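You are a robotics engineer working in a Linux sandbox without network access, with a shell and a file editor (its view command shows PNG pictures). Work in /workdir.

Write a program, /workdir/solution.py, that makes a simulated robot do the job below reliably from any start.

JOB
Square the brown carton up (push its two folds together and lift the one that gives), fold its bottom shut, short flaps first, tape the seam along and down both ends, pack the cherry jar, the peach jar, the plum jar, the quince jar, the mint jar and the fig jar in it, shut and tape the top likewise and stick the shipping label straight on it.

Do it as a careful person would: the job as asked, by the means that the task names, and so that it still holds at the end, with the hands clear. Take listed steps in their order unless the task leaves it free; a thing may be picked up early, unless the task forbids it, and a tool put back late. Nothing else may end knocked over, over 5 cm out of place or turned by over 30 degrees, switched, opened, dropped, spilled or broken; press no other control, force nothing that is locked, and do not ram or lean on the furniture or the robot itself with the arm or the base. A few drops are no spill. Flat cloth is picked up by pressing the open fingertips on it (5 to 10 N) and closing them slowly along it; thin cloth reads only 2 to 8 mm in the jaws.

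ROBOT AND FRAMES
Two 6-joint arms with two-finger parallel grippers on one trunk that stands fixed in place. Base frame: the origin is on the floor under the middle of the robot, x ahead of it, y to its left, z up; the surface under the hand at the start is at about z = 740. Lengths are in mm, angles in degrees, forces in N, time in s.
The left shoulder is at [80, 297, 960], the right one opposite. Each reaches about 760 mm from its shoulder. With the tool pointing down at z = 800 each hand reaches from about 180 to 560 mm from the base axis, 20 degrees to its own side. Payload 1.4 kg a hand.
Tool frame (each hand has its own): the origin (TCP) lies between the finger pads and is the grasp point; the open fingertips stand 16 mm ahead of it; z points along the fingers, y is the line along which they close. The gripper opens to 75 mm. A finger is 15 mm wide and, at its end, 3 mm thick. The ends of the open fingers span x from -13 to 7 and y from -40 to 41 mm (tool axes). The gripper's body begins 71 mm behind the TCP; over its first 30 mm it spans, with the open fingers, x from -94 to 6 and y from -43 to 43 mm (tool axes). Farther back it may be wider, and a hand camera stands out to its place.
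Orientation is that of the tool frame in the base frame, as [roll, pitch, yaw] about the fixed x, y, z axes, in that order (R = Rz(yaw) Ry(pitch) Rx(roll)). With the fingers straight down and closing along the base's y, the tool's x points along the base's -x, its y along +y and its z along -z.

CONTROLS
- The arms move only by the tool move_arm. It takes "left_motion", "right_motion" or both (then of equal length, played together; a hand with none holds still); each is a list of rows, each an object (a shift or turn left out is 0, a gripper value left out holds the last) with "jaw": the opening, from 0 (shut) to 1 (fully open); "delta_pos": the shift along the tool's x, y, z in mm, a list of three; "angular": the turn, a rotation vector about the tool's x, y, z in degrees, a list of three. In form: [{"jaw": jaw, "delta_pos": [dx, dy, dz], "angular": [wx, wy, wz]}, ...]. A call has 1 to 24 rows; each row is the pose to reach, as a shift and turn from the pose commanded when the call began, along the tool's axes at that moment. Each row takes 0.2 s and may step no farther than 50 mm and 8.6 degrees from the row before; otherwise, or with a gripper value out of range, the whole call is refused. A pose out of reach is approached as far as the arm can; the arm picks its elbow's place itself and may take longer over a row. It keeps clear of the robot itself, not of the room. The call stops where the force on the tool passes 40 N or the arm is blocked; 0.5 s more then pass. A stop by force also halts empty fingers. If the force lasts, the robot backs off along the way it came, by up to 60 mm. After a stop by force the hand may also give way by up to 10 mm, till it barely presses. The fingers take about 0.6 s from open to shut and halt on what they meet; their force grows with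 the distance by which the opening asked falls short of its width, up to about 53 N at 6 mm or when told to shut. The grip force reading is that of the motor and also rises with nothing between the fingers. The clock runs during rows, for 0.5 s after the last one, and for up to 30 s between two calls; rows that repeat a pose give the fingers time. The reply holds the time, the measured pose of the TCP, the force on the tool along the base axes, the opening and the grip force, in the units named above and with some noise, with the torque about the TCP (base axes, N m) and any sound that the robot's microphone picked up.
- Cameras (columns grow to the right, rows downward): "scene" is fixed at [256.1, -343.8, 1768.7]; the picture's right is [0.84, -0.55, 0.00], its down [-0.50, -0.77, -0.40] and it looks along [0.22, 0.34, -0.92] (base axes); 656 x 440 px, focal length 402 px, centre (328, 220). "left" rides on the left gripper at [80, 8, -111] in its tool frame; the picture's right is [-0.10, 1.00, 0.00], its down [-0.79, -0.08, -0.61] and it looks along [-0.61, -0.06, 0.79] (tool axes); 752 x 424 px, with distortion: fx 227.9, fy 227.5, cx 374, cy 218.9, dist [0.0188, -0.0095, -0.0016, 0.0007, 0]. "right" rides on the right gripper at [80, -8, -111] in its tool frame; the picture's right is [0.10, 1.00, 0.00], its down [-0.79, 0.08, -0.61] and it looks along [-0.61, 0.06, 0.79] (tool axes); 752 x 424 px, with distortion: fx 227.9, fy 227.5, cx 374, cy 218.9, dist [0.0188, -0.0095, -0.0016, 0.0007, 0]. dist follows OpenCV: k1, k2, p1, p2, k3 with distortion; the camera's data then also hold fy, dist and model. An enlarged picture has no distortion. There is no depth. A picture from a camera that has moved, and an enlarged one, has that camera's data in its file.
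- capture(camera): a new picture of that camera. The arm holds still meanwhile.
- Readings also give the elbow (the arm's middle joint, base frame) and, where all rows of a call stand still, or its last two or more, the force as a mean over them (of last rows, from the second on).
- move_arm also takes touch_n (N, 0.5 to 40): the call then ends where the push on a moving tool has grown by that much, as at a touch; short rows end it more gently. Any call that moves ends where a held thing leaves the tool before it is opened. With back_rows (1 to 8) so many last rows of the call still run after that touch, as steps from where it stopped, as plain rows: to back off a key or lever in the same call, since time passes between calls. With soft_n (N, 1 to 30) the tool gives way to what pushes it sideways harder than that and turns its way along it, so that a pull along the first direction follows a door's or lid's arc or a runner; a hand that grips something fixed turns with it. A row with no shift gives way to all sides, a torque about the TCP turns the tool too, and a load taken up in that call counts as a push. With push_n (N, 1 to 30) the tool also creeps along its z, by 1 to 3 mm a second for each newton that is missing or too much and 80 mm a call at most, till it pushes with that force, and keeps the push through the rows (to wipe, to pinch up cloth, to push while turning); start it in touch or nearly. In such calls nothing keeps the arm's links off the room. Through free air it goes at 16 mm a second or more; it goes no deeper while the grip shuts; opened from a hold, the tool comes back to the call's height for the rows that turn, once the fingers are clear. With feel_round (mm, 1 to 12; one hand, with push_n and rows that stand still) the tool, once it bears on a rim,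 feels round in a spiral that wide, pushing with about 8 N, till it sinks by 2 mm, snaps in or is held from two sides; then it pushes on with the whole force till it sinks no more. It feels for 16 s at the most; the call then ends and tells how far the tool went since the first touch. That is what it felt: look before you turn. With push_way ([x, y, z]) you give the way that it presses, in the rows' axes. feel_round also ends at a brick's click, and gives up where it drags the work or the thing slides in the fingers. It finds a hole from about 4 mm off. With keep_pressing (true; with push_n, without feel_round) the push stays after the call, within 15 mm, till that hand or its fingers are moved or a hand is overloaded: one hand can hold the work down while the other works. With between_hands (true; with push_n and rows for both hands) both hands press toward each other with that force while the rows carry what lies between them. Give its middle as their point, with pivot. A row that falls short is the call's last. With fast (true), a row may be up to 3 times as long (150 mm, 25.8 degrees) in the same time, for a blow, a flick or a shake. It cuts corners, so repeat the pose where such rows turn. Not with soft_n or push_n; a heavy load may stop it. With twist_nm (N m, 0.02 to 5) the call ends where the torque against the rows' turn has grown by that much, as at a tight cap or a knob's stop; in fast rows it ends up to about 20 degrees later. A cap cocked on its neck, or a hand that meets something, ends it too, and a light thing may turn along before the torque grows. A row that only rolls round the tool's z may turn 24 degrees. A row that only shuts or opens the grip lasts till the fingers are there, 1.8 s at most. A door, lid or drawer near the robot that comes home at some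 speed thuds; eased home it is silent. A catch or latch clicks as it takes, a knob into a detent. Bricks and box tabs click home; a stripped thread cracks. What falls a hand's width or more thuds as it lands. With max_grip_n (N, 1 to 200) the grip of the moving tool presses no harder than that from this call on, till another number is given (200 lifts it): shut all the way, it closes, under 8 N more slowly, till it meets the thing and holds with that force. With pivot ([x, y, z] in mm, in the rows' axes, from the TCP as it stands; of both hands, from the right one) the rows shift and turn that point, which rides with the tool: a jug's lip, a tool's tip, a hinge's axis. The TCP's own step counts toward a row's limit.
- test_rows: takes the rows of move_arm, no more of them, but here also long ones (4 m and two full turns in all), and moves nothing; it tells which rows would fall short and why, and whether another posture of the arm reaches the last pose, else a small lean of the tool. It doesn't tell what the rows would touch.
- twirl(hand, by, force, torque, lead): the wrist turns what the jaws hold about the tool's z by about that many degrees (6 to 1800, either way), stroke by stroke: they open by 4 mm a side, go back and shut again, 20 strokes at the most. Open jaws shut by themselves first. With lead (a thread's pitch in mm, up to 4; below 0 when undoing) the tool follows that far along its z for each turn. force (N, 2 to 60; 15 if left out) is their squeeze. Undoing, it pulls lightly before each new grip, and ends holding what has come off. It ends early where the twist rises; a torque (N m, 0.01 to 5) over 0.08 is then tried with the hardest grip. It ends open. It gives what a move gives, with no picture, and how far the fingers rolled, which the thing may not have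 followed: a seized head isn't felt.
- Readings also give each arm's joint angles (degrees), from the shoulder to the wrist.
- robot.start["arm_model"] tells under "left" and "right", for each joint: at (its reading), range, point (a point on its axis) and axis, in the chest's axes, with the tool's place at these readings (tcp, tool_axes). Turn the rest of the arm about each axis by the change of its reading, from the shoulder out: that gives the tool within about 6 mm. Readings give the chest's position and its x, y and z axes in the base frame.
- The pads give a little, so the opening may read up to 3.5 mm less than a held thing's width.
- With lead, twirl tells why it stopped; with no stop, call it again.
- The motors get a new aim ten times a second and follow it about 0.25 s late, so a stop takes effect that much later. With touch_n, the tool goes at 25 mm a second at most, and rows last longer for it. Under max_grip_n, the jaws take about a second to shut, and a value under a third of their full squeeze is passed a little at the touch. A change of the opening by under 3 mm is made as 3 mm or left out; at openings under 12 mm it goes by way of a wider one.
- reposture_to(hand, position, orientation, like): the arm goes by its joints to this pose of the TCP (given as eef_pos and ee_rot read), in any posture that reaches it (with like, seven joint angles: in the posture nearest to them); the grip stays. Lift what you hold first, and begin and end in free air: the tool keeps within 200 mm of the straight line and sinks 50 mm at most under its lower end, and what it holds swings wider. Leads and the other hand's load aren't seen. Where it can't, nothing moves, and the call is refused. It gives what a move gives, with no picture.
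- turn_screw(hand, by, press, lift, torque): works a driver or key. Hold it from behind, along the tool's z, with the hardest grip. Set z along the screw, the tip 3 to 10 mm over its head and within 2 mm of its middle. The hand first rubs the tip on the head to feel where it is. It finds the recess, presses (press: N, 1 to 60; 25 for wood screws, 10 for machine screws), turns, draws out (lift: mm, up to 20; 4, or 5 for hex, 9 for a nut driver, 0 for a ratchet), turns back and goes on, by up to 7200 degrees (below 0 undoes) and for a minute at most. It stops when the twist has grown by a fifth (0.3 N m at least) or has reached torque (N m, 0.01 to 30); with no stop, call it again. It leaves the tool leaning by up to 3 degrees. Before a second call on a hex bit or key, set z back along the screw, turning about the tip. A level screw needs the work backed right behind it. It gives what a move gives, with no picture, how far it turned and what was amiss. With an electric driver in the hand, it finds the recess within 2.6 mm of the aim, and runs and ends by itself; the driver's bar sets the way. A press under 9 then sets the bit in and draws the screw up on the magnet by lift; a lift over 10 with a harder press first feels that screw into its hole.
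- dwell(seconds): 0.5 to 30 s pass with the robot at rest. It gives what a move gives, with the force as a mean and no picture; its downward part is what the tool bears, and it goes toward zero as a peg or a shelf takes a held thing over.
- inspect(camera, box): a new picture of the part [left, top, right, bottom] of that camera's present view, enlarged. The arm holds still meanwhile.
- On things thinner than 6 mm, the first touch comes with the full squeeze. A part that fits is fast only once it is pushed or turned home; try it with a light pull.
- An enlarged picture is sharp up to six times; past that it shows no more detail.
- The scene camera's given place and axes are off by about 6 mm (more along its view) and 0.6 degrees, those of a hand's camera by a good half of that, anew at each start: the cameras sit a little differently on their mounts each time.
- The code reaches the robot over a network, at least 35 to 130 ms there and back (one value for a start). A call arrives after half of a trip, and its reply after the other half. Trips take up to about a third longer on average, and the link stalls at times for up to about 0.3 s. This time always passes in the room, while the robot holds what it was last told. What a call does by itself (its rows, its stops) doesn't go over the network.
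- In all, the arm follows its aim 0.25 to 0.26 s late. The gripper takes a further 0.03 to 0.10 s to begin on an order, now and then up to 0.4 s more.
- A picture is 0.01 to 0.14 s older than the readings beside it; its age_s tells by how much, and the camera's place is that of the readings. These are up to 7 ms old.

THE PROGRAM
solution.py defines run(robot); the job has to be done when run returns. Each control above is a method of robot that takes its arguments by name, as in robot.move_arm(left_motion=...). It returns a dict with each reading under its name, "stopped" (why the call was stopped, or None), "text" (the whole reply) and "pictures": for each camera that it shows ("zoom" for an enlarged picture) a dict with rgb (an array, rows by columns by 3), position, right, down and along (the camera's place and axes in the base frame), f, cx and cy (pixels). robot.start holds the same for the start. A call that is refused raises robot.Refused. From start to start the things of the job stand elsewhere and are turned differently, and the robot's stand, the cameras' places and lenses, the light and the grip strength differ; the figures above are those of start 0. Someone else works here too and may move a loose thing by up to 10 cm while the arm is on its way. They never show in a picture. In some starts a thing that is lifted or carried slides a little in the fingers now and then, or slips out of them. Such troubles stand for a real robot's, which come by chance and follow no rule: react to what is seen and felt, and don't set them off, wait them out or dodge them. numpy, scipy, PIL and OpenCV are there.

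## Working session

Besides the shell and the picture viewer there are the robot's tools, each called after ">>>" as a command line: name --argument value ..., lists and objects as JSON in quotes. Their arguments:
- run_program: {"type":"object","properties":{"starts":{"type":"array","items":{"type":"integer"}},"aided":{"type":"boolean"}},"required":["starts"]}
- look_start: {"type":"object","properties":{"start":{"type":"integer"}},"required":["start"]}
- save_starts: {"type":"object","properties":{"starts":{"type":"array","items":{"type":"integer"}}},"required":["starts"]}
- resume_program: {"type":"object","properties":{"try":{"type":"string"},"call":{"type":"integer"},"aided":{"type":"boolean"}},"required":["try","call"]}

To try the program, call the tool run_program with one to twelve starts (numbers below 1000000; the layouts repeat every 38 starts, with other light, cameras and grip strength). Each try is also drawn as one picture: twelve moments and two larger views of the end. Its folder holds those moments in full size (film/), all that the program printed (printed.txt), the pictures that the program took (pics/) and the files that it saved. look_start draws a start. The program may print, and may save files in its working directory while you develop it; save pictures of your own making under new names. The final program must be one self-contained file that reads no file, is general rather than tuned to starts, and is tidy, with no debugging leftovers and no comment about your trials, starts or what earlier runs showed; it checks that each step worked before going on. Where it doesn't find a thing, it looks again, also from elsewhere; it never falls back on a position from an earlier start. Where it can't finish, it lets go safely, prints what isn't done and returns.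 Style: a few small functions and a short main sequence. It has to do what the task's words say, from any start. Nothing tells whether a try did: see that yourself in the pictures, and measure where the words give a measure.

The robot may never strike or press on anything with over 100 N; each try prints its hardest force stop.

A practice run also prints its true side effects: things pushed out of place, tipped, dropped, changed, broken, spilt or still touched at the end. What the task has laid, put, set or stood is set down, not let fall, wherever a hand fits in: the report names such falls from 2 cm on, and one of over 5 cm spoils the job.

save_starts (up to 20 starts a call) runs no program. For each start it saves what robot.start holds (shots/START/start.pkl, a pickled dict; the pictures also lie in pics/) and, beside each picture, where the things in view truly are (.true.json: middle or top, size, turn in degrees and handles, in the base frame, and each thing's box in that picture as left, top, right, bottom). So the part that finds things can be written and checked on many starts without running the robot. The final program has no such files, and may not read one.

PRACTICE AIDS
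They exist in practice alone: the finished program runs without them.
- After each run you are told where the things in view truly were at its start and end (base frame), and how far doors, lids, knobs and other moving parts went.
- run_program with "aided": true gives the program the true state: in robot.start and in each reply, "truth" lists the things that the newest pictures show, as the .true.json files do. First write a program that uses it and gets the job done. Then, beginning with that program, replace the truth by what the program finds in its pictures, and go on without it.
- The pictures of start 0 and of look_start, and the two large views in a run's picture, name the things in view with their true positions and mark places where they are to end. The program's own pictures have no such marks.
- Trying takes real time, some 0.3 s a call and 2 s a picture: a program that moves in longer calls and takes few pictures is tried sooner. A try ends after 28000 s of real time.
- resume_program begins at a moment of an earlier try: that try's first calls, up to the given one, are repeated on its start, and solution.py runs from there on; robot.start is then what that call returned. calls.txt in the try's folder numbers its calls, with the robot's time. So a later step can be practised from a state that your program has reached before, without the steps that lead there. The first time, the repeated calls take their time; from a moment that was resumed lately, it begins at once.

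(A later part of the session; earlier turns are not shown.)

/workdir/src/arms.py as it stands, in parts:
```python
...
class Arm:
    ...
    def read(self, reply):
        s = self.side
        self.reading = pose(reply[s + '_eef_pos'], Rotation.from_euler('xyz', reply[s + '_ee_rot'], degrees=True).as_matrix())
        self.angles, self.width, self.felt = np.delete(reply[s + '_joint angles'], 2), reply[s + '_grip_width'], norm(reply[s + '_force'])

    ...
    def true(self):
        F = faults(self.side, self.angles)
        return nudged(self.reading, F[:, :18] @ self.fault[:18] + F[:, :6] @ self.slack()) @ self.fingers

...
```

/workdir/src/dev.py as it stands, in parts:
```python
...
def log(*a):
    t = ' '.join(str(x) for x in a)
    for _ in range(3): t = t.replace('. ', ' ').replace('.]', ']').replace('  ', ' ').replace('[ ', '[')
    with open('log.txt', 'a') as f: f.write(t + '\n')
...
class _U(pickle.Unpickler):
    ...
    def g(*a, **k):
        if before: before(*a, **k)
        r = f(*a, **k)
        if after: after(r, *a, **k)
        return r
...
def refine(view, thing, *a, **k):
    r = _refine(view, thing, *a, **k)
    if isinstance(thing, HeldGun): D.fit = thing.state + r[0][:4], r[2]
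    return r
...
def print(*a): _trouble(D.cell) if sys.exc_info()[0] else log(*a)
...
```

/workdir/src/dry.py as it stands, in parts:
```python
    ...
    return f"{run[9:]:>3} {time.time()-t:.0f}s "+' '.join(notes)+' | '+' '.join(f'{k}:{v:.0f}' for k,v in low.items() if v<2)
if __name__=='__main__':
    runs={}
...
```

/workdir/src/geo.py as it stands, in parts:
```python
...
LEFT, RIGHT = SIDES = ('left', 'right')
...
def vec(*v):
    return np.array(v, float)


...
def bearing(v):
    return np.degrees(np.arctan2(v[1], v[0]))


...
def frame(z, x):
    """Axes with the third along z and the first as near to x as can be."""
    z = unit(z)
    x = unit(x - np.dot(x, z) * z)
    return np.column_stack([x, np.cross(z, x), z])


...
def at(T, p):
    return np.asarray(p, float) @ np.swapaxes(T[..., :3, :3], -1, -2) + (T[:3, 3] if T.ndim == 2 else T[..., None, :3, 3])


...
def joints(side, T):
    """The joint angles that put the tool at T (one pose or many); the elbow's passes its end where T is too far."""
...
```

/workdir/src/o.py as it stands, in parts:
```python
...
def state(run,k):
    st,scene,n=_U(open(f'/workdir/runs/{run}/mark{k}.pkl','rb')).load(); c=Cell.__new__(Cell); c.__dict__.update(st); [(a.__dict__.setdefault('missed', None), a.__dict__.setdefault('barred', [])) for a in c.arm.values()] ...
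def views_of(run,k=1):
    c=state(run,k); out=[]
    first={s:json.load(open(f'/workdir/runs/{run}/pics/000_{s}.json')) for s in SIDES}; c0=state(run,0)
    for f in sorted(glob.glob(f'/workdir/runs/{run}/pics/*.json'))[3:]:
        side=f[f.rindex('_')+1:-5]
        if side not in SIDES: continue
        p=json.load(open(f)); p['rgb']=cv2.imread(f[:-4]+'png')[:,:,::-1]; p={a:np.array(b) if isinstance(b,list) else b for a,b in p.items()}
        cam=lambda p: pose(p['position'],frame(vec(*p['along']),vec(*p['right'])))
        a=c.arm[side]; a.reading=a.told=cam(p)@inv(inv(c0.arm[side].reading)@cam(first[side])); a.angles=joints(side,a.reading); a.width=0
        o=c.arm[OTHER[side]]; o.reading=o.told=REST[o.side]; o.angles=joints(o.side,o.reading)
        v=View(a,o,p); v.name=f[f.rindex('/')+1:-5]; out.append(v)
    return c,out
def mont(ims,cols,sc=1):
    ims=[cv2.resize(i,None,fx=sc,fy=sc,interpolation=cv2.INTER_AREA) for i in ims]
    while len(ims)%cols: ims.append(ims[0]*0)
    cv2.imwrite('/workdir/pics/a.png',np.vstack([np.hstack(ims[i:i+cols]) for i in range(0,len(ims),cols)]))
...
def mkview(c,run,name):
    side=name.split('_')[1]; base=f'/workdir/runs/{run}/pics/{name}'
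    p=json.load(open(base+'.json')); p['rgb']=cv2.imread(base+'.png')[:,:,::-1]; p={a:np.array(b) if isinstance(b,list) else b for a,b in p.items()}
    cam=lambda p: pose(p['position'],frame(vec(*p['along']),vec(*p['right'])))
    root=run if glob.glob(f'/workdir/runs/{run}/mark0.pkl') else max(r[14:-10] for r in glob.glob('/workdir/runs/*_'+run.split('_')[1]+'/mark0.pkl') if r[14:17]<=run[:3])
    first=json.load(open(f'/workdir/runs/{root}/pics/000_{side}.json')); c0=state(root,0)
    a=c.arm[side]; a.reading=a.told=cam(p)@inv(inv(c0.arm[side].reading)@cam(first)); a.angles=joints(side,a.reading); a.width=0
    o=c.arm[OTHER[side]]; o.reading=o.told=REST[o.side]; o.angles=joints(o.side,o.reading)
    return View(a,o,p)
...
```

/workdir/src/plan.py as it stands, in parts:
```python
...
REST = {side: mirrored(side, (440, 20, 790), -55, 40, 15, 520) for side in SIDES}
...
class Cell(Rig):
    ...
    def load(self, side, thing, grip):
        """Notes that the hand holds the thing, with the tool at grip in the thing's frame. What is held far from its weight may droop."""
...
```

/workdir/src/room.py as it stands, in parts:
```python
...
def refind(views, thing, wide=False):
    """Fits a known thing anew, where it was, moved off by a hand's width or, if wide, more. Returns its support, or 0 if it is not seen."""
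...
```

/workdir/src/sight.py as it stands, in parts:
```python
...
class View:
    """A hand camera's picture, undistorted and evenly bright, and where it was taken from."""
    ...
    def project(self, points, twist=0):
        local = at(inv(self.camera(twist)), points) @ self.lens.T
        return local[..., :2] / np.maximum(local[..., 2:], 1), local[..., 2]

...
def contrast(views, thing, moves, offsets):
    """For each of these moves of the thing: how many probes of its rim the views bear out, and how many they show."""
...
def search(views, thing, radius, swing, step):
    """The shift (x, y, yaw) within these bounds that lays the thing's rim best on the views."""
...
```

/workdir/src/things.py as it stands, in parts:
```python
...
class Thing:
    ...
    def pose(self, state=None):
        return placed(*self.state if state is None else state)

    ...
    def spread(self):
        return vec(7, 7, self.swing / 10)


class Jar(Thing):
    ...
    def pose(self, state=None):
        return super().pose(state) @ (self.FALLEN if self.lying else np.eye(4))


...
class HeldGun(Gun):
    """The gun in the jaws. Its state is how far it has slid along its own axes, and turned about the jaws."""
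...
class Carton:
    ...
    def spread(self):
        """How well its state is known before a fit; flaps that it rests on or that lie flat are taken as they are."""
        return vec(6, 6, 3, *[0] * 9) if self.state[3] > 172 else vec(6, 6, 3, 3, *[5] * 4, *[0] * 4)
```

View /workdir/pics/a.png

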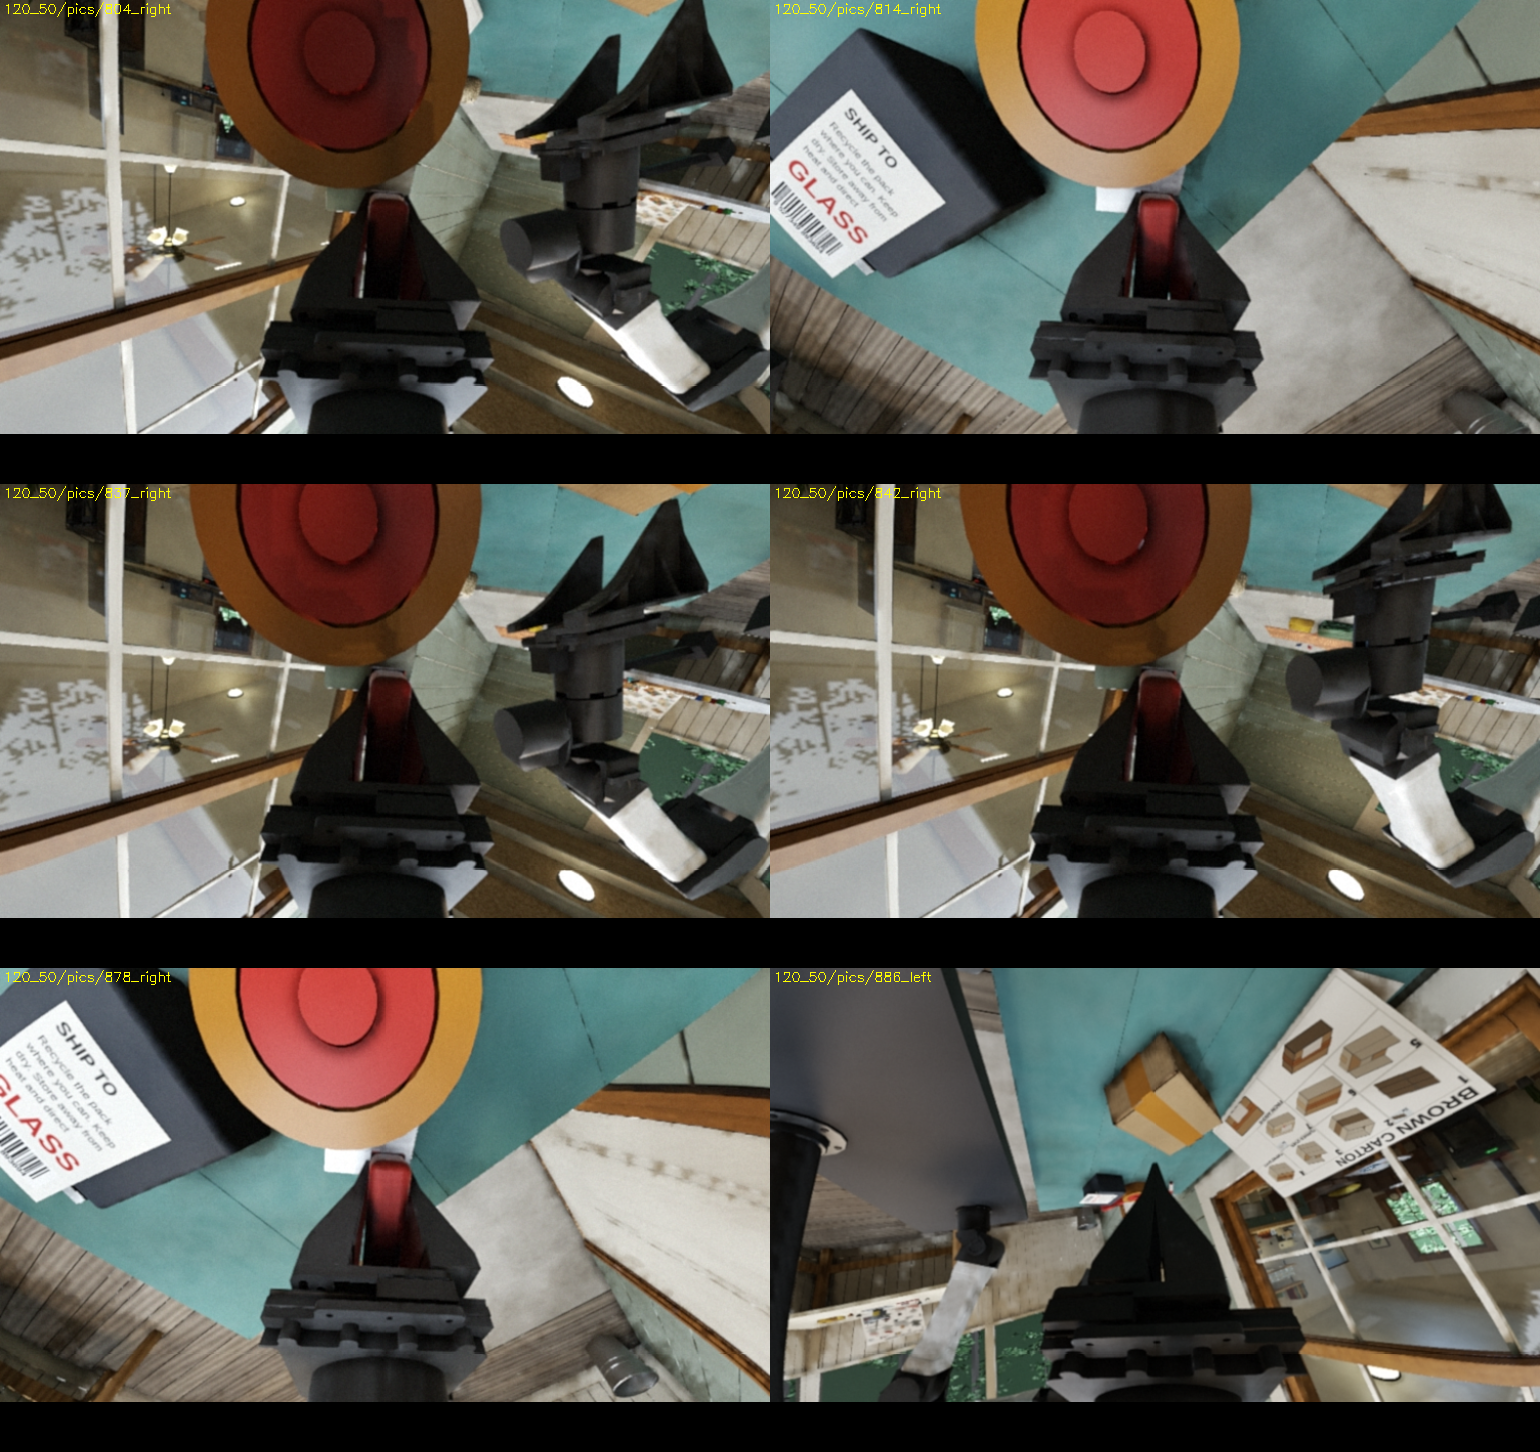

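```bash
cd /workdir/src; grep -n "def refind" -A45 room.py sight.py survey.py | cut -d- -f3- | head -70; grep -n "def renew" -A25 room.py; cat > /tmp/t4.py <<'E'
from o import *
f=open('/workdir/runs/120_start50/refind.pkl','rb')
while True:
    try: r=pickle.load(f)
    except EOFError: break
    t=r['truth']; g=t.get('red tape gun')
    if 'gun' in r['name'] and g and 'handles' in g:
        d=np.array(g['centre'])-g['handles'][0]; s=f"true c {np.round(g['centre'])} h {np.round(g['handles'][0])} az {bearing(d):.0f}"
    else: s=''
    print(r['n'],r['by'],r['name'],r['before'][:4].round(),'->',r['after'][:4].round(),round(r['found'],2),s, [ (v['side'][0], np.round(v['fault'][:6],1)) for v in r['views']][-1:])
E
python3 -c "exec(open('/tmp/t4.py').read())"; grep -E "s11|s10|gun" ../runs/112_start50/log.txt | cut -c1-200
```

```text
room.py:35:def refind(views, thing, wide=False):
    """Fits a known thing anew, where it was, moved off by a hand's width or, if wide, more. Returns its support, or 0 if it is not seen."""
    before, fits = thing.state, []
    for radius, swing, step in ((12, 6, 4), (120, thing.swing, 8), (240, 90, 13))[:2 + wide]:
        thing.state = before + np.r_[search(views, thing, radius, swing, step), np.zeros(len(before) - 3)]
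        fits.append((pinpoint(views, thing), thing.state))
        if fits[-1][0] > 0.8:
            break
    support, thing.state = max(fits + [(0.6, before)], key=lambda fit: fit[0])
    return support * (support > 0.6)


def lid_scores(views, spots, T=placed(0, 0, 0)):
    """How much the views show the pale lid and golden rim of a jar with pose T, moved to each spot."""
    ring, tops = disc(0, 0, 0, 1) @ T[:3, :3].T, np.pad(spots, ((0, 0), (0, 1))) + at(T, LID * Z)
    borne = shown = 0
    for view in views:
        ray = view.camera()[:3, 3] - tops
        (inner, seen), (rim, also) = [view.sample(view.rgb, tops[:, None] + r * ring) for r in (11, 21)]
        signs = np.clip([(inner[..., 2] - rim[..., 2]) / (inner[..., 2] + rim[..., 2] + 20) / 0.18,
                         (rim[..., 0] - rim[..., 2]) / (rim.sum(-1) + 20) / 0.1 + 0.9,
                         (inner.min(-1) / (inner.max(-1) + 20) - 0.4) / 0.12], -1, 1).min(0)
        weight = (500 * np.maximum(ray @ T[:3, 2], 0) / norm(ray, axis=1) ** 2) ** 2 * (seen & also).all(1)
        borne, shown = borne + weight * (signs.mean(1) - 0.7 * signs.std(1)), shown + weight
    return borne / (shown + 0.5)


def body_scores(views, spots, yaws):
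    """How much the views show the outline of a jar that lies at each of these yaws and spots."""
    centres = np.column_stack([spots, np.full(len(spots), TABLE + 25)])
    s, c = np.array(sincos(np.r_[0, 0, 0, 180, 180, 180, 30:151:30, 210:331:30]))[..., None]
    along, (borne, shown) = np.r_[[-0.6, 0, 0.6] * 2, [1] * 5, [-1] * 5], np.zeros((2, len(yaws), len(spots)))
    for view in views:
        ray, image = (view.camera()[:3, 3] - centres)[:, None], tint(view, 'jar')
        for k, axis in enumerate(rot(Z, yaw) @ X for yaw in yaws):
            aside = unit(np.cross(ray, axis))
            rim = c * aside + s * np.sign(ray @ axis)[..., None] * np.cross(aside, axis)
            (inner, seen), (outer, also) = [view.sample(image, centres[:, None] + r * rim + h * np.outer(along, axis)) for r, h in ((20, 26), (29, 35))]
            borne[k] += (seen * also * (inner - outer)).sum(1) / 2
            shown[k] += (seen * also).sum(1)
    return borne / (shown + 4)


def lid_end(views, state):
    """How much the views bear out that a jar which lies here has its lid toward this yaw."""
    T, band = placed(*state) @ Jar.FALLEN, disc(0, 0, 55, 23, 24)[8:17]
156:    def renew(self, views, thing, hidden_stays=False):
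157-        """Finds a known thing anew; returns whether the views show it. With hidden_stays, a jar whose place is hidden is not sought elsewhere."""
158-        if thing not in self.jars:
159-            return refind(views, thing)
160-        if thing.lying:
161-            return self.find_fallen(views, thing, 20, 15)
162-        for radius, least in ((12, 0.25), (140, 0.4)):
163-            spot, score = self.likeliest_lid(views, thing.state[:2] + spread((radius, radius), (3, 3)), [thing])
164-            if score > least:
165-                thing.state = vec(*spot, thing.state[2])
166-                return True
167-            if score > -0.05 and radius == 12 and hidden_stays:
168-                break
169-        return False
719 find_form carton [475.  -5. -34.  93.] -> [476.  -5. -34.  93.] 0.9  [('r', array([ 0.3, -0.7,  0.2,  1.8,  1.3,  0.1]))]
731 find_form carton [476.  -5. -34.  93.] -> [472.  -6. -35.  94.] 0.92  [('r', array([ 0.3, -0.7,  0.2,  1.8,  1.3,  0.1]))]
735 renew tape gun [ 545. -540.   30.] -> [ 548. -530.   38.] 0.77 true c [ 534. -558.  769.] h [ 470. -628.  769.] az 48 [('r', array([ 0.3, -0.7,  0.2,  1.8,  1.3,  0.1]))]
737 renew tape gun [ 548. -530.   38.] -> [ 551. -531.   38.] 0.84 true c [ 534. -558.  769.] h [ 470. -628.  769.] az 48 [('r', array([ 0.3, -0.7,  0.2,  1.8,  1.3,  0.1]))]
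746 confirm carton [472.  -6. -35.  94.] -> [460.   6. -35. 100.] 0.79  [('r', array([ 0.3, -0.7,  0.2,  1.8,  1.3,  0.1]))]
765 find_form carton [460.   6. -35. 100.] -> [477.  -4. -35.  94.] 0.93  [('r', array([ 0.3, -0.7,  0.2,  1.8,  1.3,  0.1]))]
769 renew tape gun [ 551. -531.   38.] -> [ 550. -524.   46.] 0.84 true c [ 539. -555.  769.] h [ 485. -633.  769.] az 55 [('r', array([ 0.3, -0.7,  0.2,  1.8,  1.3,  0.1]))]
778 confirm carton [477.  -4. -35.  94.] -> [477.  -4. -35.  94.] 0.0  [('r', array([ 0.3, -0.7,  0.2,  1.8,  1.3,  0.1]))]
827 find_form carton [477.  -4. -35.  94.] -> [475.  -8. -34.  94.] 0.93  [('r', array([ 0.3, -0.7,  0.2,  1.8,  1.3,  0.1]))]
834 renew tape gun [ 550. -524.   46.] -> [ 550. -524.   46.] 0.0  [('r', array([ 0.3, -0.7,  0.2,  1.8,  1.3,  0.1]))]
837 renew tape gun [ 550. -524.   46.] -> [ 550. -520.   46.] 0.92 true c [ 542. -554.  769.] h [ 489. -633.  769.] az 56 [('r', array([ 0.3, -0.7,  0.2,  1.8,  1.3,  0.1]))]
841 find_form carton [475.  -8. -34.  94.] -> [475.  -6. -34.  94.] 0.91  [('r', array([ 0.3, -0.7,  0.2,  1.8,  1.3,  0.1]))]
== 2 park_gun call 90 t 206
 put tape gun r [450 -239 -1] -> [545 -540 30] w 21.8
 gun in hand [8 -1.4 0.1 2.1] 0.85 rest pitch 0.1 [-130 -20 26]
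 put tape gun r [559 -537 31] -> [545 -540 30] w 21.8
 gun in hand [0.6 -3 0.6 0.3] 1.0 rest pitch -0.1 [-122 -30 26]
 [627] s10 est [480 -6 -34 93 52 88 52 88] sup [0.93, 0.89, 0.88] true [483 -2 787] az -33 up 1.00 btf:53 bw:92 ftf:53 lbf:90 ltf:89 lw:88 rtf:89
 put tape gun r [546 -539 34] -> [546 -539 34] w 21.8
 gun in hand [4.7 -3.4 1 -1.9] 1.0 rest pitch 1.8 [-123 -28 29]
 gun in hand [-0.5 -1.6 -2 9.2] 0.92 rest pitch -3.3 [-127 -20 15]
 put tape gun r [553 -544 33] -> [545 -540 30] w 21.8
 gun in hand [2.6 -2.1 -2.5 3.4] 0.88 rest pitch -4.8 [-120 -29 14]
 [717] s11 est [475 -5 -34 93 90 90 90 90] sup [0.88, 0.97, 0.9] true [483 -3 787] az -33 up 1.00 btf:90 bw:93 ftf:90 lbf:90 ltf:90 lw:87 rtf:90
 truth {'cherry': [570.0, -6.0, 778.0], 'peach': [526.0, -77.0, 778.0], 'plum': [468.0, -40.0, 774.0], 'quince': [506.0, 24.0, 774.0], 'mint': [410.0, -1.0, 778.0], 'fig': [451.0, 66.0, 778.0], 'label
 truth {'cherry': [570.0, -6.0, 778.0], 'peach': [526.0, -77.0, 778.0], 'plum': [468.0, -40.0, 774.0], 'quince': [506.0, 24.0, 774.0], 'mint': [410.0, -1.0, 778.0], 'fig': [451.0, 66.0, 778.0], 'label
 truth {'cherry': [570.0, -6.0, 778.0], 'peach': [526.0, -77.0, 778.0], 'plum': [468.0, -40.0, 774.0], 'quince': [506.0, 24.0, 774.0], 'mint': [410.0, -1.0, 778.0], 'fig': [451.0, 66.0, 778.0], 'label
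```

```bash
cd /workdir/src; sed -n 150,168p sight.py; cat > /tmp/t5.py <<'E'
from o import *
import re
out=[]
for d in sorted(glob.glob('/workdir/runs/10[389]_start*')+glob.glob('/workdir/runs/11[29]_start*')+['/workdir/runs/120_start50']):
    run=d.split('/')[-1]
    fs=sorted(glob.glob(d+'/pics/*t.png'),key=lambda f:int(f.split('/')[-1].split('_')[0])); n=[int(f.split('/')[-1].split('_')[0]) for f in fs]
    def gunpic(f):
        if 'right' not in f: return False
        im=cv2.imread(f,cv2.IMREAD_REDUCED_COLOR_4)[:30,60:110].astype(float); b,g,r=im.transpose(2,0,1)
        return (((r-2*g+b)/(r+g+b+20))>.2).mean()>.5
    G=[gunpic(f) for f in fs]
    ks=[k for k in range(1,len(fs)) if G[k] and not('left' in fs[k-1] and n[k]-n[k-1]==1)]
    try: L=[l for l in open(d+'/log.txt') if 'gun in hand' in l]
    except FileNotFoundError: L=None
    print(run,len(ks),L and len(L),end=' ; ')
    for j,k in enumerate(ks):
        pre=G[k-1] and n[k]-n[k-1]<=8
        tr=None
        if L and len(L)==len(ks):
            m=re.search(r'hand \[(.*?)\] (\S+) rest pitch (\S+)',L[j]); e=[float(a) for a in m[1].split()]
            try: tr=(e,float(m[3]))
            except ValueError: pass
        out.append((run,fs[k],pre,tr))
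pickle.dump(out,open('/tmp/gunpics.pkl','wb')); print(len(out),sum(o[2] for o in out),sum(o[2] and o[3] is not None for o in out))
E
python3 -c "exec(open('/tmp/t5.py').read())"
```

```text
def edges(view, outline, reach):
    """Finds the picture's edge within reach pixels of each point: which are in view, which were found, where, and their normals."""
    start, depth = view.project(outline.points)
    normal = unit(view.project(outline.points + 0.1 * outline.along)[0] - start + 1e-9) @ [[0, 1], [-1, 0]]
    steps = np.arange(-reach - 3, reach + 3.01, 0.25)
    u, v = np.moveaxis(start[:, None] + steps[:, None] * normal[:, None], -1, 0).astype('f4')
    profile, shade, clear = [cv2.remap(image, u, v, cv2.INTER_LINEAR) for image in (view.rgb, tint(view, outline.thing.colour), view.clear.astype('f4'))]
    if reach > 4:
        slope = -60 * gaussian_filter1d(shade, reach, axis=1, order=1) * reach * outline.rim[:, None]
    else:
        slope = 4 * norm(gaussian_filter1d(profile, 2, axis=1, order=1), axis=2) * (np.roll(shade, 10, 1) > -0.5)
    peaks = (slope >= np.roll(slope, 1, 1)) & (slope > np.roll(slope, -1, 1)) & (np.abs(steps) <= reach)
    best = (slope * peaks * np.exp(-(steps / reach) ** 2)).argmax(1)
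    seen = outline.shown & (depth > 30) & (clear[:, len(steps) // 2] > 0.9)
    return seen, seen & ((slope * peaks * clear)[np.arange(len(best)), best] > 9), start + steps[best, None] * normal, normal


def refine(view, thing, doubt, shake=0, reaches=(6, 4, 3, 2, 2)):
103_start11 6 6 ; 103_start13 6 8 ; 103_start15 1 1 ; 103_start18 0 [] ; 103_start19 2 3 ; 103_start2 4 6 ; 103_start22 0 1 ; 103_start7 0 1 ; 108_start15 6 4 ; 108_start18 0 [] ; 108_start19 4 4 ; 108_start20 4 4 ; 108_start22 6 4 ; 108_start25 2 2 ; 108_start27 6 6 ; 108_start28 0 [] ; 108_start36 6 4 ; 108_start7 4 4 ; 109_start0 6 4 ; 109_start1 4 4 ; 109_start16 2 2 ; 109_start25 4 4 ; 109_start28 4 4 ; 109_start29 4 4 ; 109_start30 4 4 ; 109_start33 4 4 ; 109_start34 5 4 ; 109_start37 4 4 ; 112_start40 4 4 ; 112_start41 4 4 ; 112_start42 4 4 ; 112_start43 4 4 ; 112_start44 4 4 ; 112_start46 6 4 ; 112_start47 4 4 ; 112_start48 4 4 ; 112_start49 4 4 ; 112_start50 5 5 ; 119_start51 4 None ; 119_start52 4 None ; 119_start53 4 None ; 119_start54 4 None ; 119_start55 4 None ; 119_start56 4 None ; 119_start57 4 None ; 119_start58 6 None ; 119_start59 4 None ; 119_start60 4 None ; 120_start50 3 3 ; 186 84 46
```

```bash
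cd /workdir/src; cat > /tmp/t6.py <<'E'
from o import *
G=pickle.load(open('/tmp/gunpics.pkl','rb'))
def gview(run,f):
    p=json.load(open(f[:-3]+'json')); p['rgb']=cv2.imread(f)[:,:,::-1]; p={a:np.array(b) if isinstance(b,list) else b for a,b in p.items()}
    first=json.load(open('/workdir/start0/pics/000_right.json')); c=state('109_start0',0); a=c.arm[RIGHT]
    cam=lambda p: pose(p['position'],frame(vec(*p['along']),vec(*p['right'])))
    if glob.glob(f'/workdir/runs/{run}/mark0.pkl'): first=json.load(open(f'/workdir/runs/{run}/pics/000_right.json')); c=state(run,0); a=c.arm[RIGHT]
    elif run[:3]=='120': first=json.load(open(f'/workdir/runs/112_start50/pics/000_right.json')); c=state('112_start50',0); a=c.arm[RIGHT]
    else: first=json.load(open(f'/workdir/runs/109_start0/pics/000_right.json'))
    M=inv(a.reading)@cam(first); fr='112_start50' if run[:3]=='120' else run
    ks=sorted(int(m.split('mark')[1][:-4]) for m in glob.glob(f'/workdir/runs/{fr}/mark*.pkl'))
    if len(ks)>6: a.fault=state(fr,ks[6]).arm[RIGHT].fault
    a.reading=a.told=cam(p)@inv(M); a.angles=joints(RIGHT,a.reading); a.width=21.8; a.thing=None
    o=c.arm[LEFT]; o.reading=o.told=REST[LEFT]; o.angles=joints(LEFT,o.reading)
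    return a,View(a,o,p)
def fit0(a,view):
    gun, states = HeldGun(a.true(), WORK_GRIP), spread((20, 0, 0, 36), (2, 1, 1, 2))
    borne, shown = contrast([view], gun, np.array([gun.pose(state) for state in states]) @ inv(gun.pose()), (2, 4))
    gun.state = states[(borne / (shown + 20)).argmax()]
    change, _, support = refine(view, gun, np.diag(np.r_[5, 3, 2, 6, np.zeros(48)] ** 2), reaches=(14, 10, 6, 4, 3, 2, 2))
    gun.state=gun.state+change[:4]; return gun,support
if __name__=='__main__':
    ims=[]
    for run,f,pre,tr in G:
        if not pre: continue
        a,v=gview(run,f); gun,s=fit0(a,v); odd=abs(gun.state[3]-1)>3.5 or abs(gun.state[0])>6
        if odd or len(ims)<4:
            print(run,f[-13:],gun.state,round(s,2),tr)
            im=cv2.resize(np.clip(v.rgb[140:260,320:440,::-1]*1.5,0,255).astype(np.uint8),None,fx=2.5,fy=2.5,interpolation=cv2.INTER_CUBIC)
            P=np.array([(-100,-37.3,43),(-59.5,-37.3,43),(-59.5,-16.7,43),(-100,-16.7,43)])
            u=(v.project(at(gun.pose(),P))[0]-(320,140)+.5)*2.5-.5; cv2.polylines(im,[np.int32(u.round())],False,(0,255,0),1); cv2.putText(im,run.replace('start','')+' %.0f'%gun.state[3],(3,14),0,.5,(0,255,255),1); ims.append(im)
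    mont(ims[:25],5)
E
python3 -c "exec(open('/tmp/t6.py').read())"
```

```text
103_start11 546_right.png [ 1.5 -1.8  0.5 -0.4] 0.84 ([-0.4, -0.3, 0.8, -1.1], 1.5)
103_start11 883_right.png [ 1.3 -1.8  0.4  0.2] 0.84 ([1.9, -1.7, 0.4, 0.1], -0.7)
103_start13 347_right.png [-3.7 -3.2 -2.   3.1] 0.92 None
103_start13 378_right.png [ 0.8 -3.2 -1.   8.2] 0.96 None
108_start22 401_right.png [ 7.9 -1.   1.2 -2.8] 0.94 None
108_start27 334_right.png [-1.6 -0.8 -1.5  7.1] 0.96 ([3.8, -1.3, -1.7, 6.0], -2.5)
108_start36 307_right.png [ 2.4  0.   0.6 -2.6] 1.0 None
108_start36 662_right.png [ 4.  -0.6  0.9 -2.6] 1.0 None
109_start33 687_right.png [-7.4 -2.  -1.1  3.6] 1.0 ([-2.7, -1.2, -1.4, 3.3], -2.8)
109_start33 045_right.png [-1.5 -1.8 -1.8  7.9] 0.96 ([-4.7, -1.1, -1.9, 7.9], -3.6)
109_start34 392_right.png [14.5 -0.8  1.8 -7. ] 0.72 None
109_start34 749_right.png [ 6.3  0.   1.1 -6.5] 0.78 None
112_start42 338_right.png [ 5.5 -1.4  1.  -2.8] 0.95 ([1.8, -1.9, 1.1, -1.0], 1.9)
112_start42 662_right.png [ 6.3 -0.8  0.7  1.6] 1.0 ([2.0, -1.1, 0.2, 3.4], 0.0)
112_start46 377_right.png [ 6.5 -0.7  1.  -4.4] 0.89 None
112_start46 719_right.png [ 8.  -0.6  0.7 -5.4] 0.89 None
112_start48 350_right.png [ 2.8 -1.2  0.8 -3.1] 0.94 ([2.3, -0.7, 1.1, -0.4], 1.6)
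112_start50 324_right.png [ 7.4 -1.4 -0.3  4.8] 0.85 ([8.0, -1.4, 0.1, 2.1], 0.1)
112_start50 732_right.png [-1.3 -1.5 -2.2 11.5] 0.76 ([-0.5, -1.6, -2.0, 9.2], -3.3)
119_start51 727_right.png [ 4.  -3.4  0.1  6.9] 0.9 None
119_start56 321_right.png [ 5.9 -1.3  0.8 -2.7] 0.89 None
119_start57 345_right.png [ 2.2 -2.  -0.8  4.9] 0.95 None
119_start57 668_right.png [-2.6 -2.4 -0.8  7.2] 0.73 None
119_start58 366_right.png [10.1 -2.2  1.2 -7.3] 0.89 None
119_start58 713_right.png [10.  -2.5  1.2 -7.6] 0.89 None
```

View /workdir/pics/a.png

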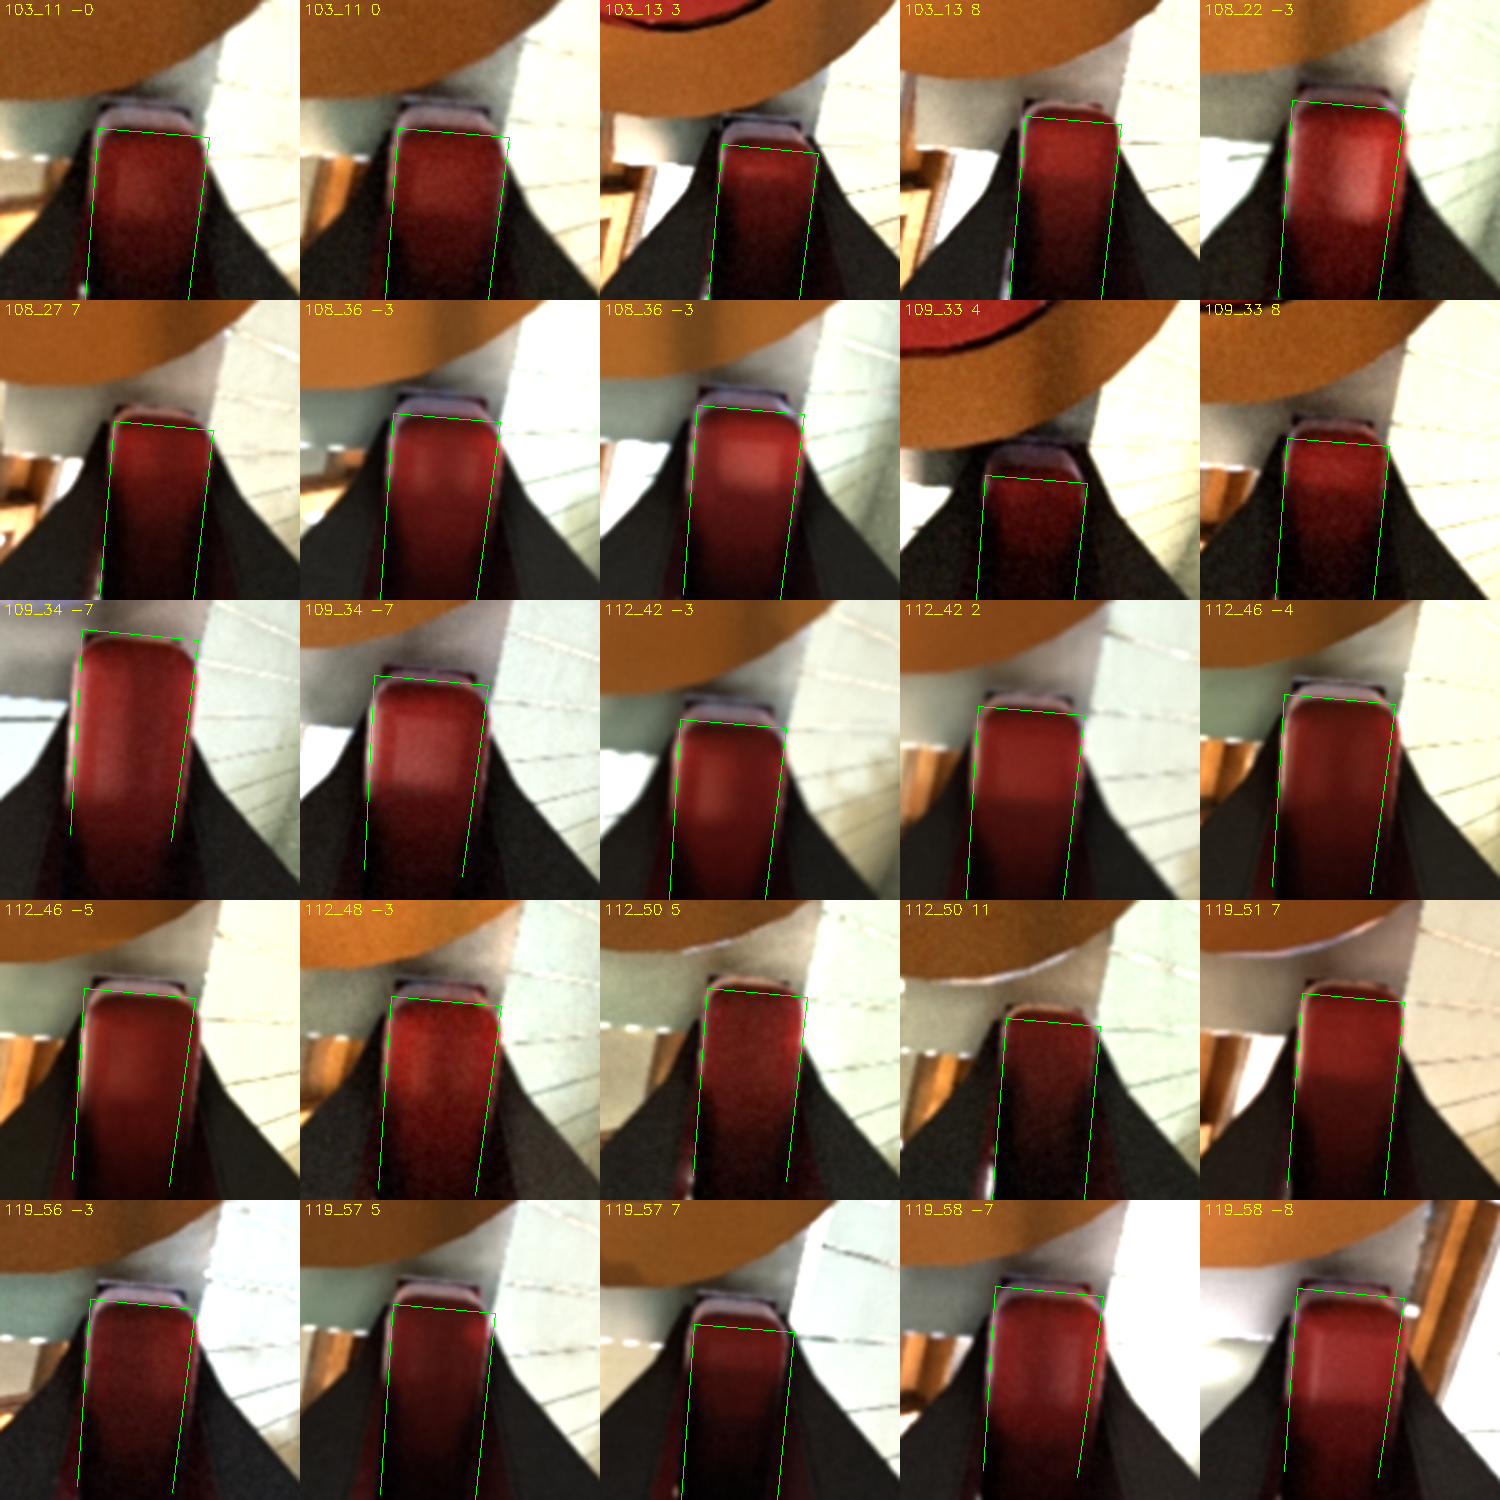

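```bash
cd /workdir/src; cat > /tmp/t7.py <<'E'
import re
src=open('/tmp/t6.py').read().split("if __name__")[0]; exec(src)
# truth by order for pre-tape pictures
rows=[]
for run in sorted({g[0] for g in G}):
    P=[g for g in G if g[0]==run and g[2]]
    try: L=open(f'/workdir/runs/{run}/log.txt').read().split('\n')
    except FileNotFoundError: rows+=[(g[0],g[1],None) for g in P]; continue
    T=[]
    for k,l in enumerate(L):
        if 'gun in hand' in l and not any('put tape gun' in x for x in L[max(k-1,0):k]) :
            m=re.search(r'hand \[(.*?)\] (\S+) rest pitch (\S+)',l)
            try: T.append(float(m[1].split()[3])+float(m[3]))
            except ValueError: T.append(None)
    if len(T)==len(P): rows+=[(g[0],g[1],t) for g,t in zip(P,T)]
    else: print('skip',run,len(T),len(P))
V=[(run,f,t,*gview(run,f)) for run,f,t in rows]
def fit(a,view,sig,p0=0,zr=0):
    gun, states = HeldGun(a.true(), WORK_GRIP), spread((20, 0, 0, 36), (2, 1, 1, 2))
    borne, shown = contrast([view], gun, np.array([gun.pose(state) for state in states]) @ inv(gun.pose()), (2, 4))
    gun.state = states[(borne / (shown + 20)).argmax()]
    change, _, support = refine(view, gun, np.diag(np.r_[5, 3, 2, 6, np.zeros(48)] ** 2), reaches=(14, 10, 6, 4, 3, 2, 2))
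    gun.state=gun.state+change[:4]
    if sig:
        change, _, support = refine(view, gun, np.diag(np.r_[sig, np.zeros(48)] ** 2), reaches=(4, 3, 2, 2,2))
        gun.state=gun.state+change[:4]
    return gun.state,support
tr=np.array([np.nan if v[2] is None else v[2] for v in V]); R={}
for sig in (None,(5,3,8,4),(10,3,15,10)):
    r=[fit(v[3],v[4],sig) for v in V]; S=np.array([x[0] for x in r]); R[sig]=S,np.array([x[1] for x in r]); e=S[:,3]-tr; e=e[~np.isnan(e)]
    print(sig,len(e),'mean',e.mean().round(1),'sd',e.std().round(2),'max',np.abs(e).max().round(1),'sup',np.percentile([x[1] for x in r],(0,10,50))*100)
for k,v in enumerate(V):
    if abs(R[None][0][k,3]-1)>3 or tr[k]>3: print(v[0],'true',v[2] and round(v[2],1),*[f'{R[s][0][k]} {R[s][1][k]:.2f}' for s in R])
print(np.sort(tr[~np.isnan(tr)]))
pickle.dump((tr,R,[(v[0],v[1]) for v in V]),open('/tmp/gunfits.pkl','wb'))
E
python3 -c "exec(open('/tmp/t7.py').read())"
```

```text
skip 120_start50 2 1
None 63 mean -0.5 sd 2.63 max 8.8 sup [72.2 85.  94.7]
(5, 3, 8, 4) 63 mean -0.4 sd 1.81 max 8.2 sup [72.2 85.7 94.7]
(10, 3, 15, 10) 63 mean 0.0 sd 1.13 max 5.4 sup [72.2 85.8 95.2]
103_start13 true 5.1 [ 0.8 -3.2 -1.   8.2] 0.96 [ 2.  -3.4 -5.   5.6] 0.96 [ 2.3 -3.4 -5.8  5.1] 0.96
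108_start22 true 0.5 [ 7.9 -1.   1.2 -2.8] 0.94 [ 7.1 -1.2  3.4 -1.2] 0.94 [ 6.3 -1.2  4.9  0.3] 0.94
108_start27 true 3.5 [-1.6 -0.8 -1.5  7.1] 0.96 [-0.8 -0.8 -4.6  5.2] 0.96 [-0.5 -0.8 -5.5  4.6] 1.00
108_start36 true 0.8 [ 2.4  0.   0.6 -2.6] 1.00 [ 1.4 -0.   2.7 -0.8] 1.00 [ 1.  -0.   3.8 -0. ] 1.00
108_start36 true 1.1 [ 4.  -0.6  0.9 -2.6] 1.00 [ 3.2 -0.7  3.  -0.9] 1.00 [ 2.7 -0.7  4.1  0.1] 1.00
109_start33 true 4.3 [-1.5 -1.8 -1.8  7.9] 0.96 [-0.5 -1.9 -6.   5.2] 1.00 [-0.2 -1.9 -7.1  4.5] 1.00
109_start34 true 1.8 [14.5 -0.8  1.8 -7. ] 0.72 [14.2 -1.1  3.6 -6.4] 0.72 [12.6 -1.   5.6 -3.6] 0.72
109_start34 true 1.8 [ 6.3  0.   1.1 -6.5] 0.78 [ 5.6 -0.1  2.9 -5.1] 0.83 [ 3.5 -0.1  6.1 -1.3] 0.89
112_start42 true 0.9 [ 5.5 -1.4  1.  -2.8] 0.95 [ 4.7 -1.7  3.4 -1. ] 0.95 [ 4.3 -1.7  4.1 -0.5] 0.89
112_start42 true 3.4 [ 6.3 -0.8  0.7  1.6] 1.00 [ 6.2 -1.   1.4  2. ] 1.00 [ 6.  -1.   1.7  2.3] 1.00
112_start43 true 3.3 [ 4.  -0.5 -0.5  3.9] 0.90 [ 4.4 -0.5 -1.4  3.3] 0.90 [ 4.4 -0.5 -1.6  3.1] 0.90
112_start46 true 1.1 [ 6.5 -0.7  1.  -4.4] 0.89 [ 5.4 -0.9  3.4 -2.3] 0.83 [ 4.  -1.   6.2  0.2] 0.83
112_start46 true 0.8 [ 8.  -0.6  0.7 -5.4] 0.89 [ 6.8 -0.8  3.2 -3.2] 0.89 [ 4.9 -0.8  6.5  0.1] 0.89
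112_start48 true 1.2 [ 2.8 -1.2  0.8 -3.1] 0.94 [ 1.8 -1.3  3.1 -1.2] 0.94 [ 0.8 -1.4  5.1  0.7] 0.94
112_start48 true 1.1 [ 2.  -2.1  1.  -2.3] 0.94 [ 1.4 -2.4  2.7 -0.9] 0.94 [ 0.5 -2.4  4.6  0.8] 0.94
112_start50 true 2.2 [ 7.4 -1.4 -0.3  4.8] 0.85 [ 7.9 -1.5 -1.5  4. ] 0.85 [ 8.  -1.5 -1.7  3.8] 0.85
112_start50 true 5.9 [-1.3 -1.5 -2.2 11.5] 0.76 [ 0.1 -1.5 -8.7  7.7] 0.88 [  0.5  -1.5 -10.4   6.7] 0.88
119_start51 true None [ 4.  -3.4  0.1  6.9] 0.90 [ 4.6 -3.8 -1.1  5.8] 0.90 [ 5.  -3.8 -2.3  4.9] 0.90
119_start56 true None [ 5.9 -1.3  0.8 -2.7] 0.89 [ 4.6 -1.6  3.7 -0.3] 0.89 [ 3.6 -1.6  5.9  1.6] 0.89
119_start57 true None [ 2.2 -2.  -0.8  4.9] 0.95 [ 2.9 -2.1 -3.   3.4] 0.95 [ 3.3 -2.2 -3.9  2.6] 0.95
119_start57 true None [-2.6 -2.4 -0.8  7.2] 0.73 [-1.2 -2.5 -5.7  3.8] 0.91 [-0.3 -2.4 -8.3  1.8] 0.95
119_start58 true None [10.1 -2.2  1.2 -7.3] 0.89 [ 9.  -2.6  4.  -5.1] 0.89 [ 6.3 -2.7  8.9 -0.4] 0.94
119_start58 true None [10.  -2.5  1.2 -7.6] 0.89 [ 8.9 -2.9  3.7 -5.7] 0.89 [ 6.1 -3.   8.8 -0.5] 0.94
119_start59 true None [-1.9 -3.3  1.7 -2. ] 0.86 [-2.9 -3.7  5.5  0.6] 0.86 [-3.5 -3.8  7.   1.7] 0.86
[-0.1 -0.1  0.1  0.1  0.2  0.3  0.4  0.4  0.4  0.5  0.5  0.5  0.5  0.6  0.6  0.7  0.8  0.8  0.8  0.8  0.8  0.8  0.9  0.9  0.9  0.9  0.9  0.9  0.9  1.   1.   1.   1.1  1.1  1.1  1.1  1.1  1.2  1.2  1.2  1.2  1.2  1.3
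  1.4  1.5  1.5  1.6  1.6  1.8  1.8  1.8  1.8  1.9  2.   2.2  2.3  2.4  3.3  3.4  3.5  4.3  5.1  5.9]
```

```bash
cd /workdir/src; cat > /tmp/t8.py <<'E'
exec(open('/tmp/t7.py').read().split("def fit(")[0])
V.append(('120',None,-1.6,*gview('120_start50','/workdir/runs/120_start50/pics/842_right.png')))
def fit(a,view,sig,pen,zb):
    gun, states = HeldGun(a.true(), WORK_GRIP), spread((20, 0, zb, 36), (2, 1, 4, 2))
    borne, shown = contrast([view], gun, np.array([gun.pose(state) for state in states]) @ inv(gun.pose()), (2, 4))
    gun.state = states[(borne / (shown + 20)-pen*np.abs(states[:,3]-1)).argmax()]
    change, _, support = refine(view, gun, np.diag(np.r_[sig, np.zeros(48)] ** 2), reaches=(14, 10, 6, 4, 3, 2, 2))
    return gun.state+change[:4],support
tr=np.array([np.nan if v[2] is None else v[2] for v in V]); R={}
for sig in (((10,3,15,10),.005,12),((10,3,15,4),.005,12),((10,3,15,4),.01,12),((10,3,15,2.5),.01,12)):
    t=time.time(); r=[fit(v[3],v[4],*sig) for v in V]; S=np.array([x[0] for x in r]); R[sig]=S,np.array([x[1] for x in r]); e=S[:,3]-tr; e=e[~np.isnan(e)]
    print(sig,len(e),'mean',e.mean().round(1),'sd',e.std().round(2),'max',np.abs(e).max().round(1),'sup',np.percentile([x[1] for x in r],(0,10,50))*100,round((time.time()-t)/len(V),2))
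for k,v in enumerate(V):
    if max(abs(R[s][0][k,3]-1) for s in R)>2.5 or tr[k]>3 or k==len(V)-1: print(v[0],'true',v[2] and round(v[2],1),*[f'{R[s][0][k]} {R[s][1][k]:.2f}' for s in R])
E
python3 -c "exec(open('/tmp/t8.py').read())"
```

```text
skip 120_start50 2 1
((10, 3, 15, 10), 0.005, 12) 64 mean 0.1 sd 0.79 max 2.0 sup [72.2 85.7 95.1] 0.27
((10, 3, 15, 4), 0.005, 12) 64 mean -0.2 sd 0.81 max 2.5 sup [72.2 85.7 94.9] 0.26
((10, 3, 15, 4), 0.01, 12) 64 mean -0.1 sd 0.77 max 1.9 sup [72.2 85.7 94.9] 0.25
((10, 3, 15, 2.5), 0.01, 12) 64 mean -0.2 sd 0.86 max 2.3 sup [72.2 85.7 94.7] 0.28
103_start13 true 5.1 [ 2.6 -3.  -7.   4.2] 0.96 [ 2.7 -3.  -7.5  3.9] 0.96 [ 2.7 -3.  -7.5  3.9] 0.96 [ 3.  -3.  -8.2  3.4] 0.96
108_start27 true 3.5 [-0.5 -0.7 -5.6  4.5] 1.00 [-0.2 -0.7 -6.5  3.9] 1.00 [-0.2 -0.7 -6.5  3.9] 1.00 [ 0.1 -0.7 -7.5  3.1] 1.00
109_start33 true 4.3 [-0.  -1.6 -7.6  4.2] 1.00 [ 0.1 -1.6 -7.9  4. ] 1.00 [ 0.1 -1.6 -7.9  4. ] 1.00 [ 0.3 -1.6 -8.7  3.4] 1.00
112_start42 true 3.4 [ 6.2 -0.8  1.2  1.9] 1.00 [ 6.3 -0.9  1.   1.7] 1.00 [ 6.3 -0.9  1.   1.7] 1.00 [ 6.6 -0.8  0.3  1.1] 1.00
112_start43 true 3.3 [ 4.7 -0.4 -2.4  2.6] 0.90 [ 5.1 -0.4 -3.5  1.7] 0.90 [ 5.1 -0.4 -3.5  1.7] 0.90 [ 5.3 -0.4 -4.   1.3] 0.90
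112_start50 true 5.9 [  0.6  -1.3 -11.    6.3] 0.88 [  0.6  -1.3 -10.9   6.4] 0.88 [  0.6  -1.3 -10.9   6.4] 0.88 [  0.6  -1.3 -11.    6.4] 0.88
119_start51 true None [ 5.3 -3.3 -3.4  4.2] 0.89 [ 5.7 -3.3 -4.2  3.5] 0.89 [ 5.7 -3.3 -4.2  3.5] 0.89 [ 6.  -3.3 -5.1  2.8] 0.89
120 true -1.6 [ 2.  -1.8 -0.4  0.4] 0.95 [ 2.3 -1.8 -1.1 -0.1] 1.00 [ 2.1 -1.8 -0.6  0.3] 0.95 [ 2.1 -1.8 -0.7  0.2] 0.95
```

```bash
cd /workdir/src; ./e <<'E'
sub('fetch.py','spread((20, 0, 0, 36), (2, 1, 1, 2))','spread((24, 0, 12, 36), (2, 1, 4, 2))')
sub('fetch.py','states[(borne / (shown + 20)).argmax()]','states[(borne / (shown + 20) - np.abs(states[:, 3] - 1) / 100).argmax()]')
sub('fetch.py','np.r_[5, 3, 2, 6, np.zeros(48)]','np.r_[10, 3, 15, 6, np.zeros(48)]')
E
cat ../runs/119_start51/printed.txt; ls ../runs/119_start51/pics/*.png | sed 's/.*\///; s/.png//' | awk -F_ '$1>640' | tr '\n' ' '; sed -n '700,860p' ../runs/119_start51/calls.txt | cut -c1-110 | head -5
```

```text
tape_seam: stopped in row 4 (right hand): the held thing left the tool; the commanded pose is now the measured one
tape_seam: stopped in row 4 (right hand): the held thing left the tool; the commanded pose is now the measured one
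644_left 645_right 648_left 649_right 660_left 661_right 665_left 666_right 688_left 689_right 692_right 705_right 708_left 709_right 712_right 721_left 722_right 727_right 757_right 764_left 765_right 768_right 800_left 801_right 803_right 700 1445.3 s capture
701 1447.2 s move_arm
702 1448.6 s move_arm
703 1450.0 s move_arm
704 1451.3 s move_arm
```

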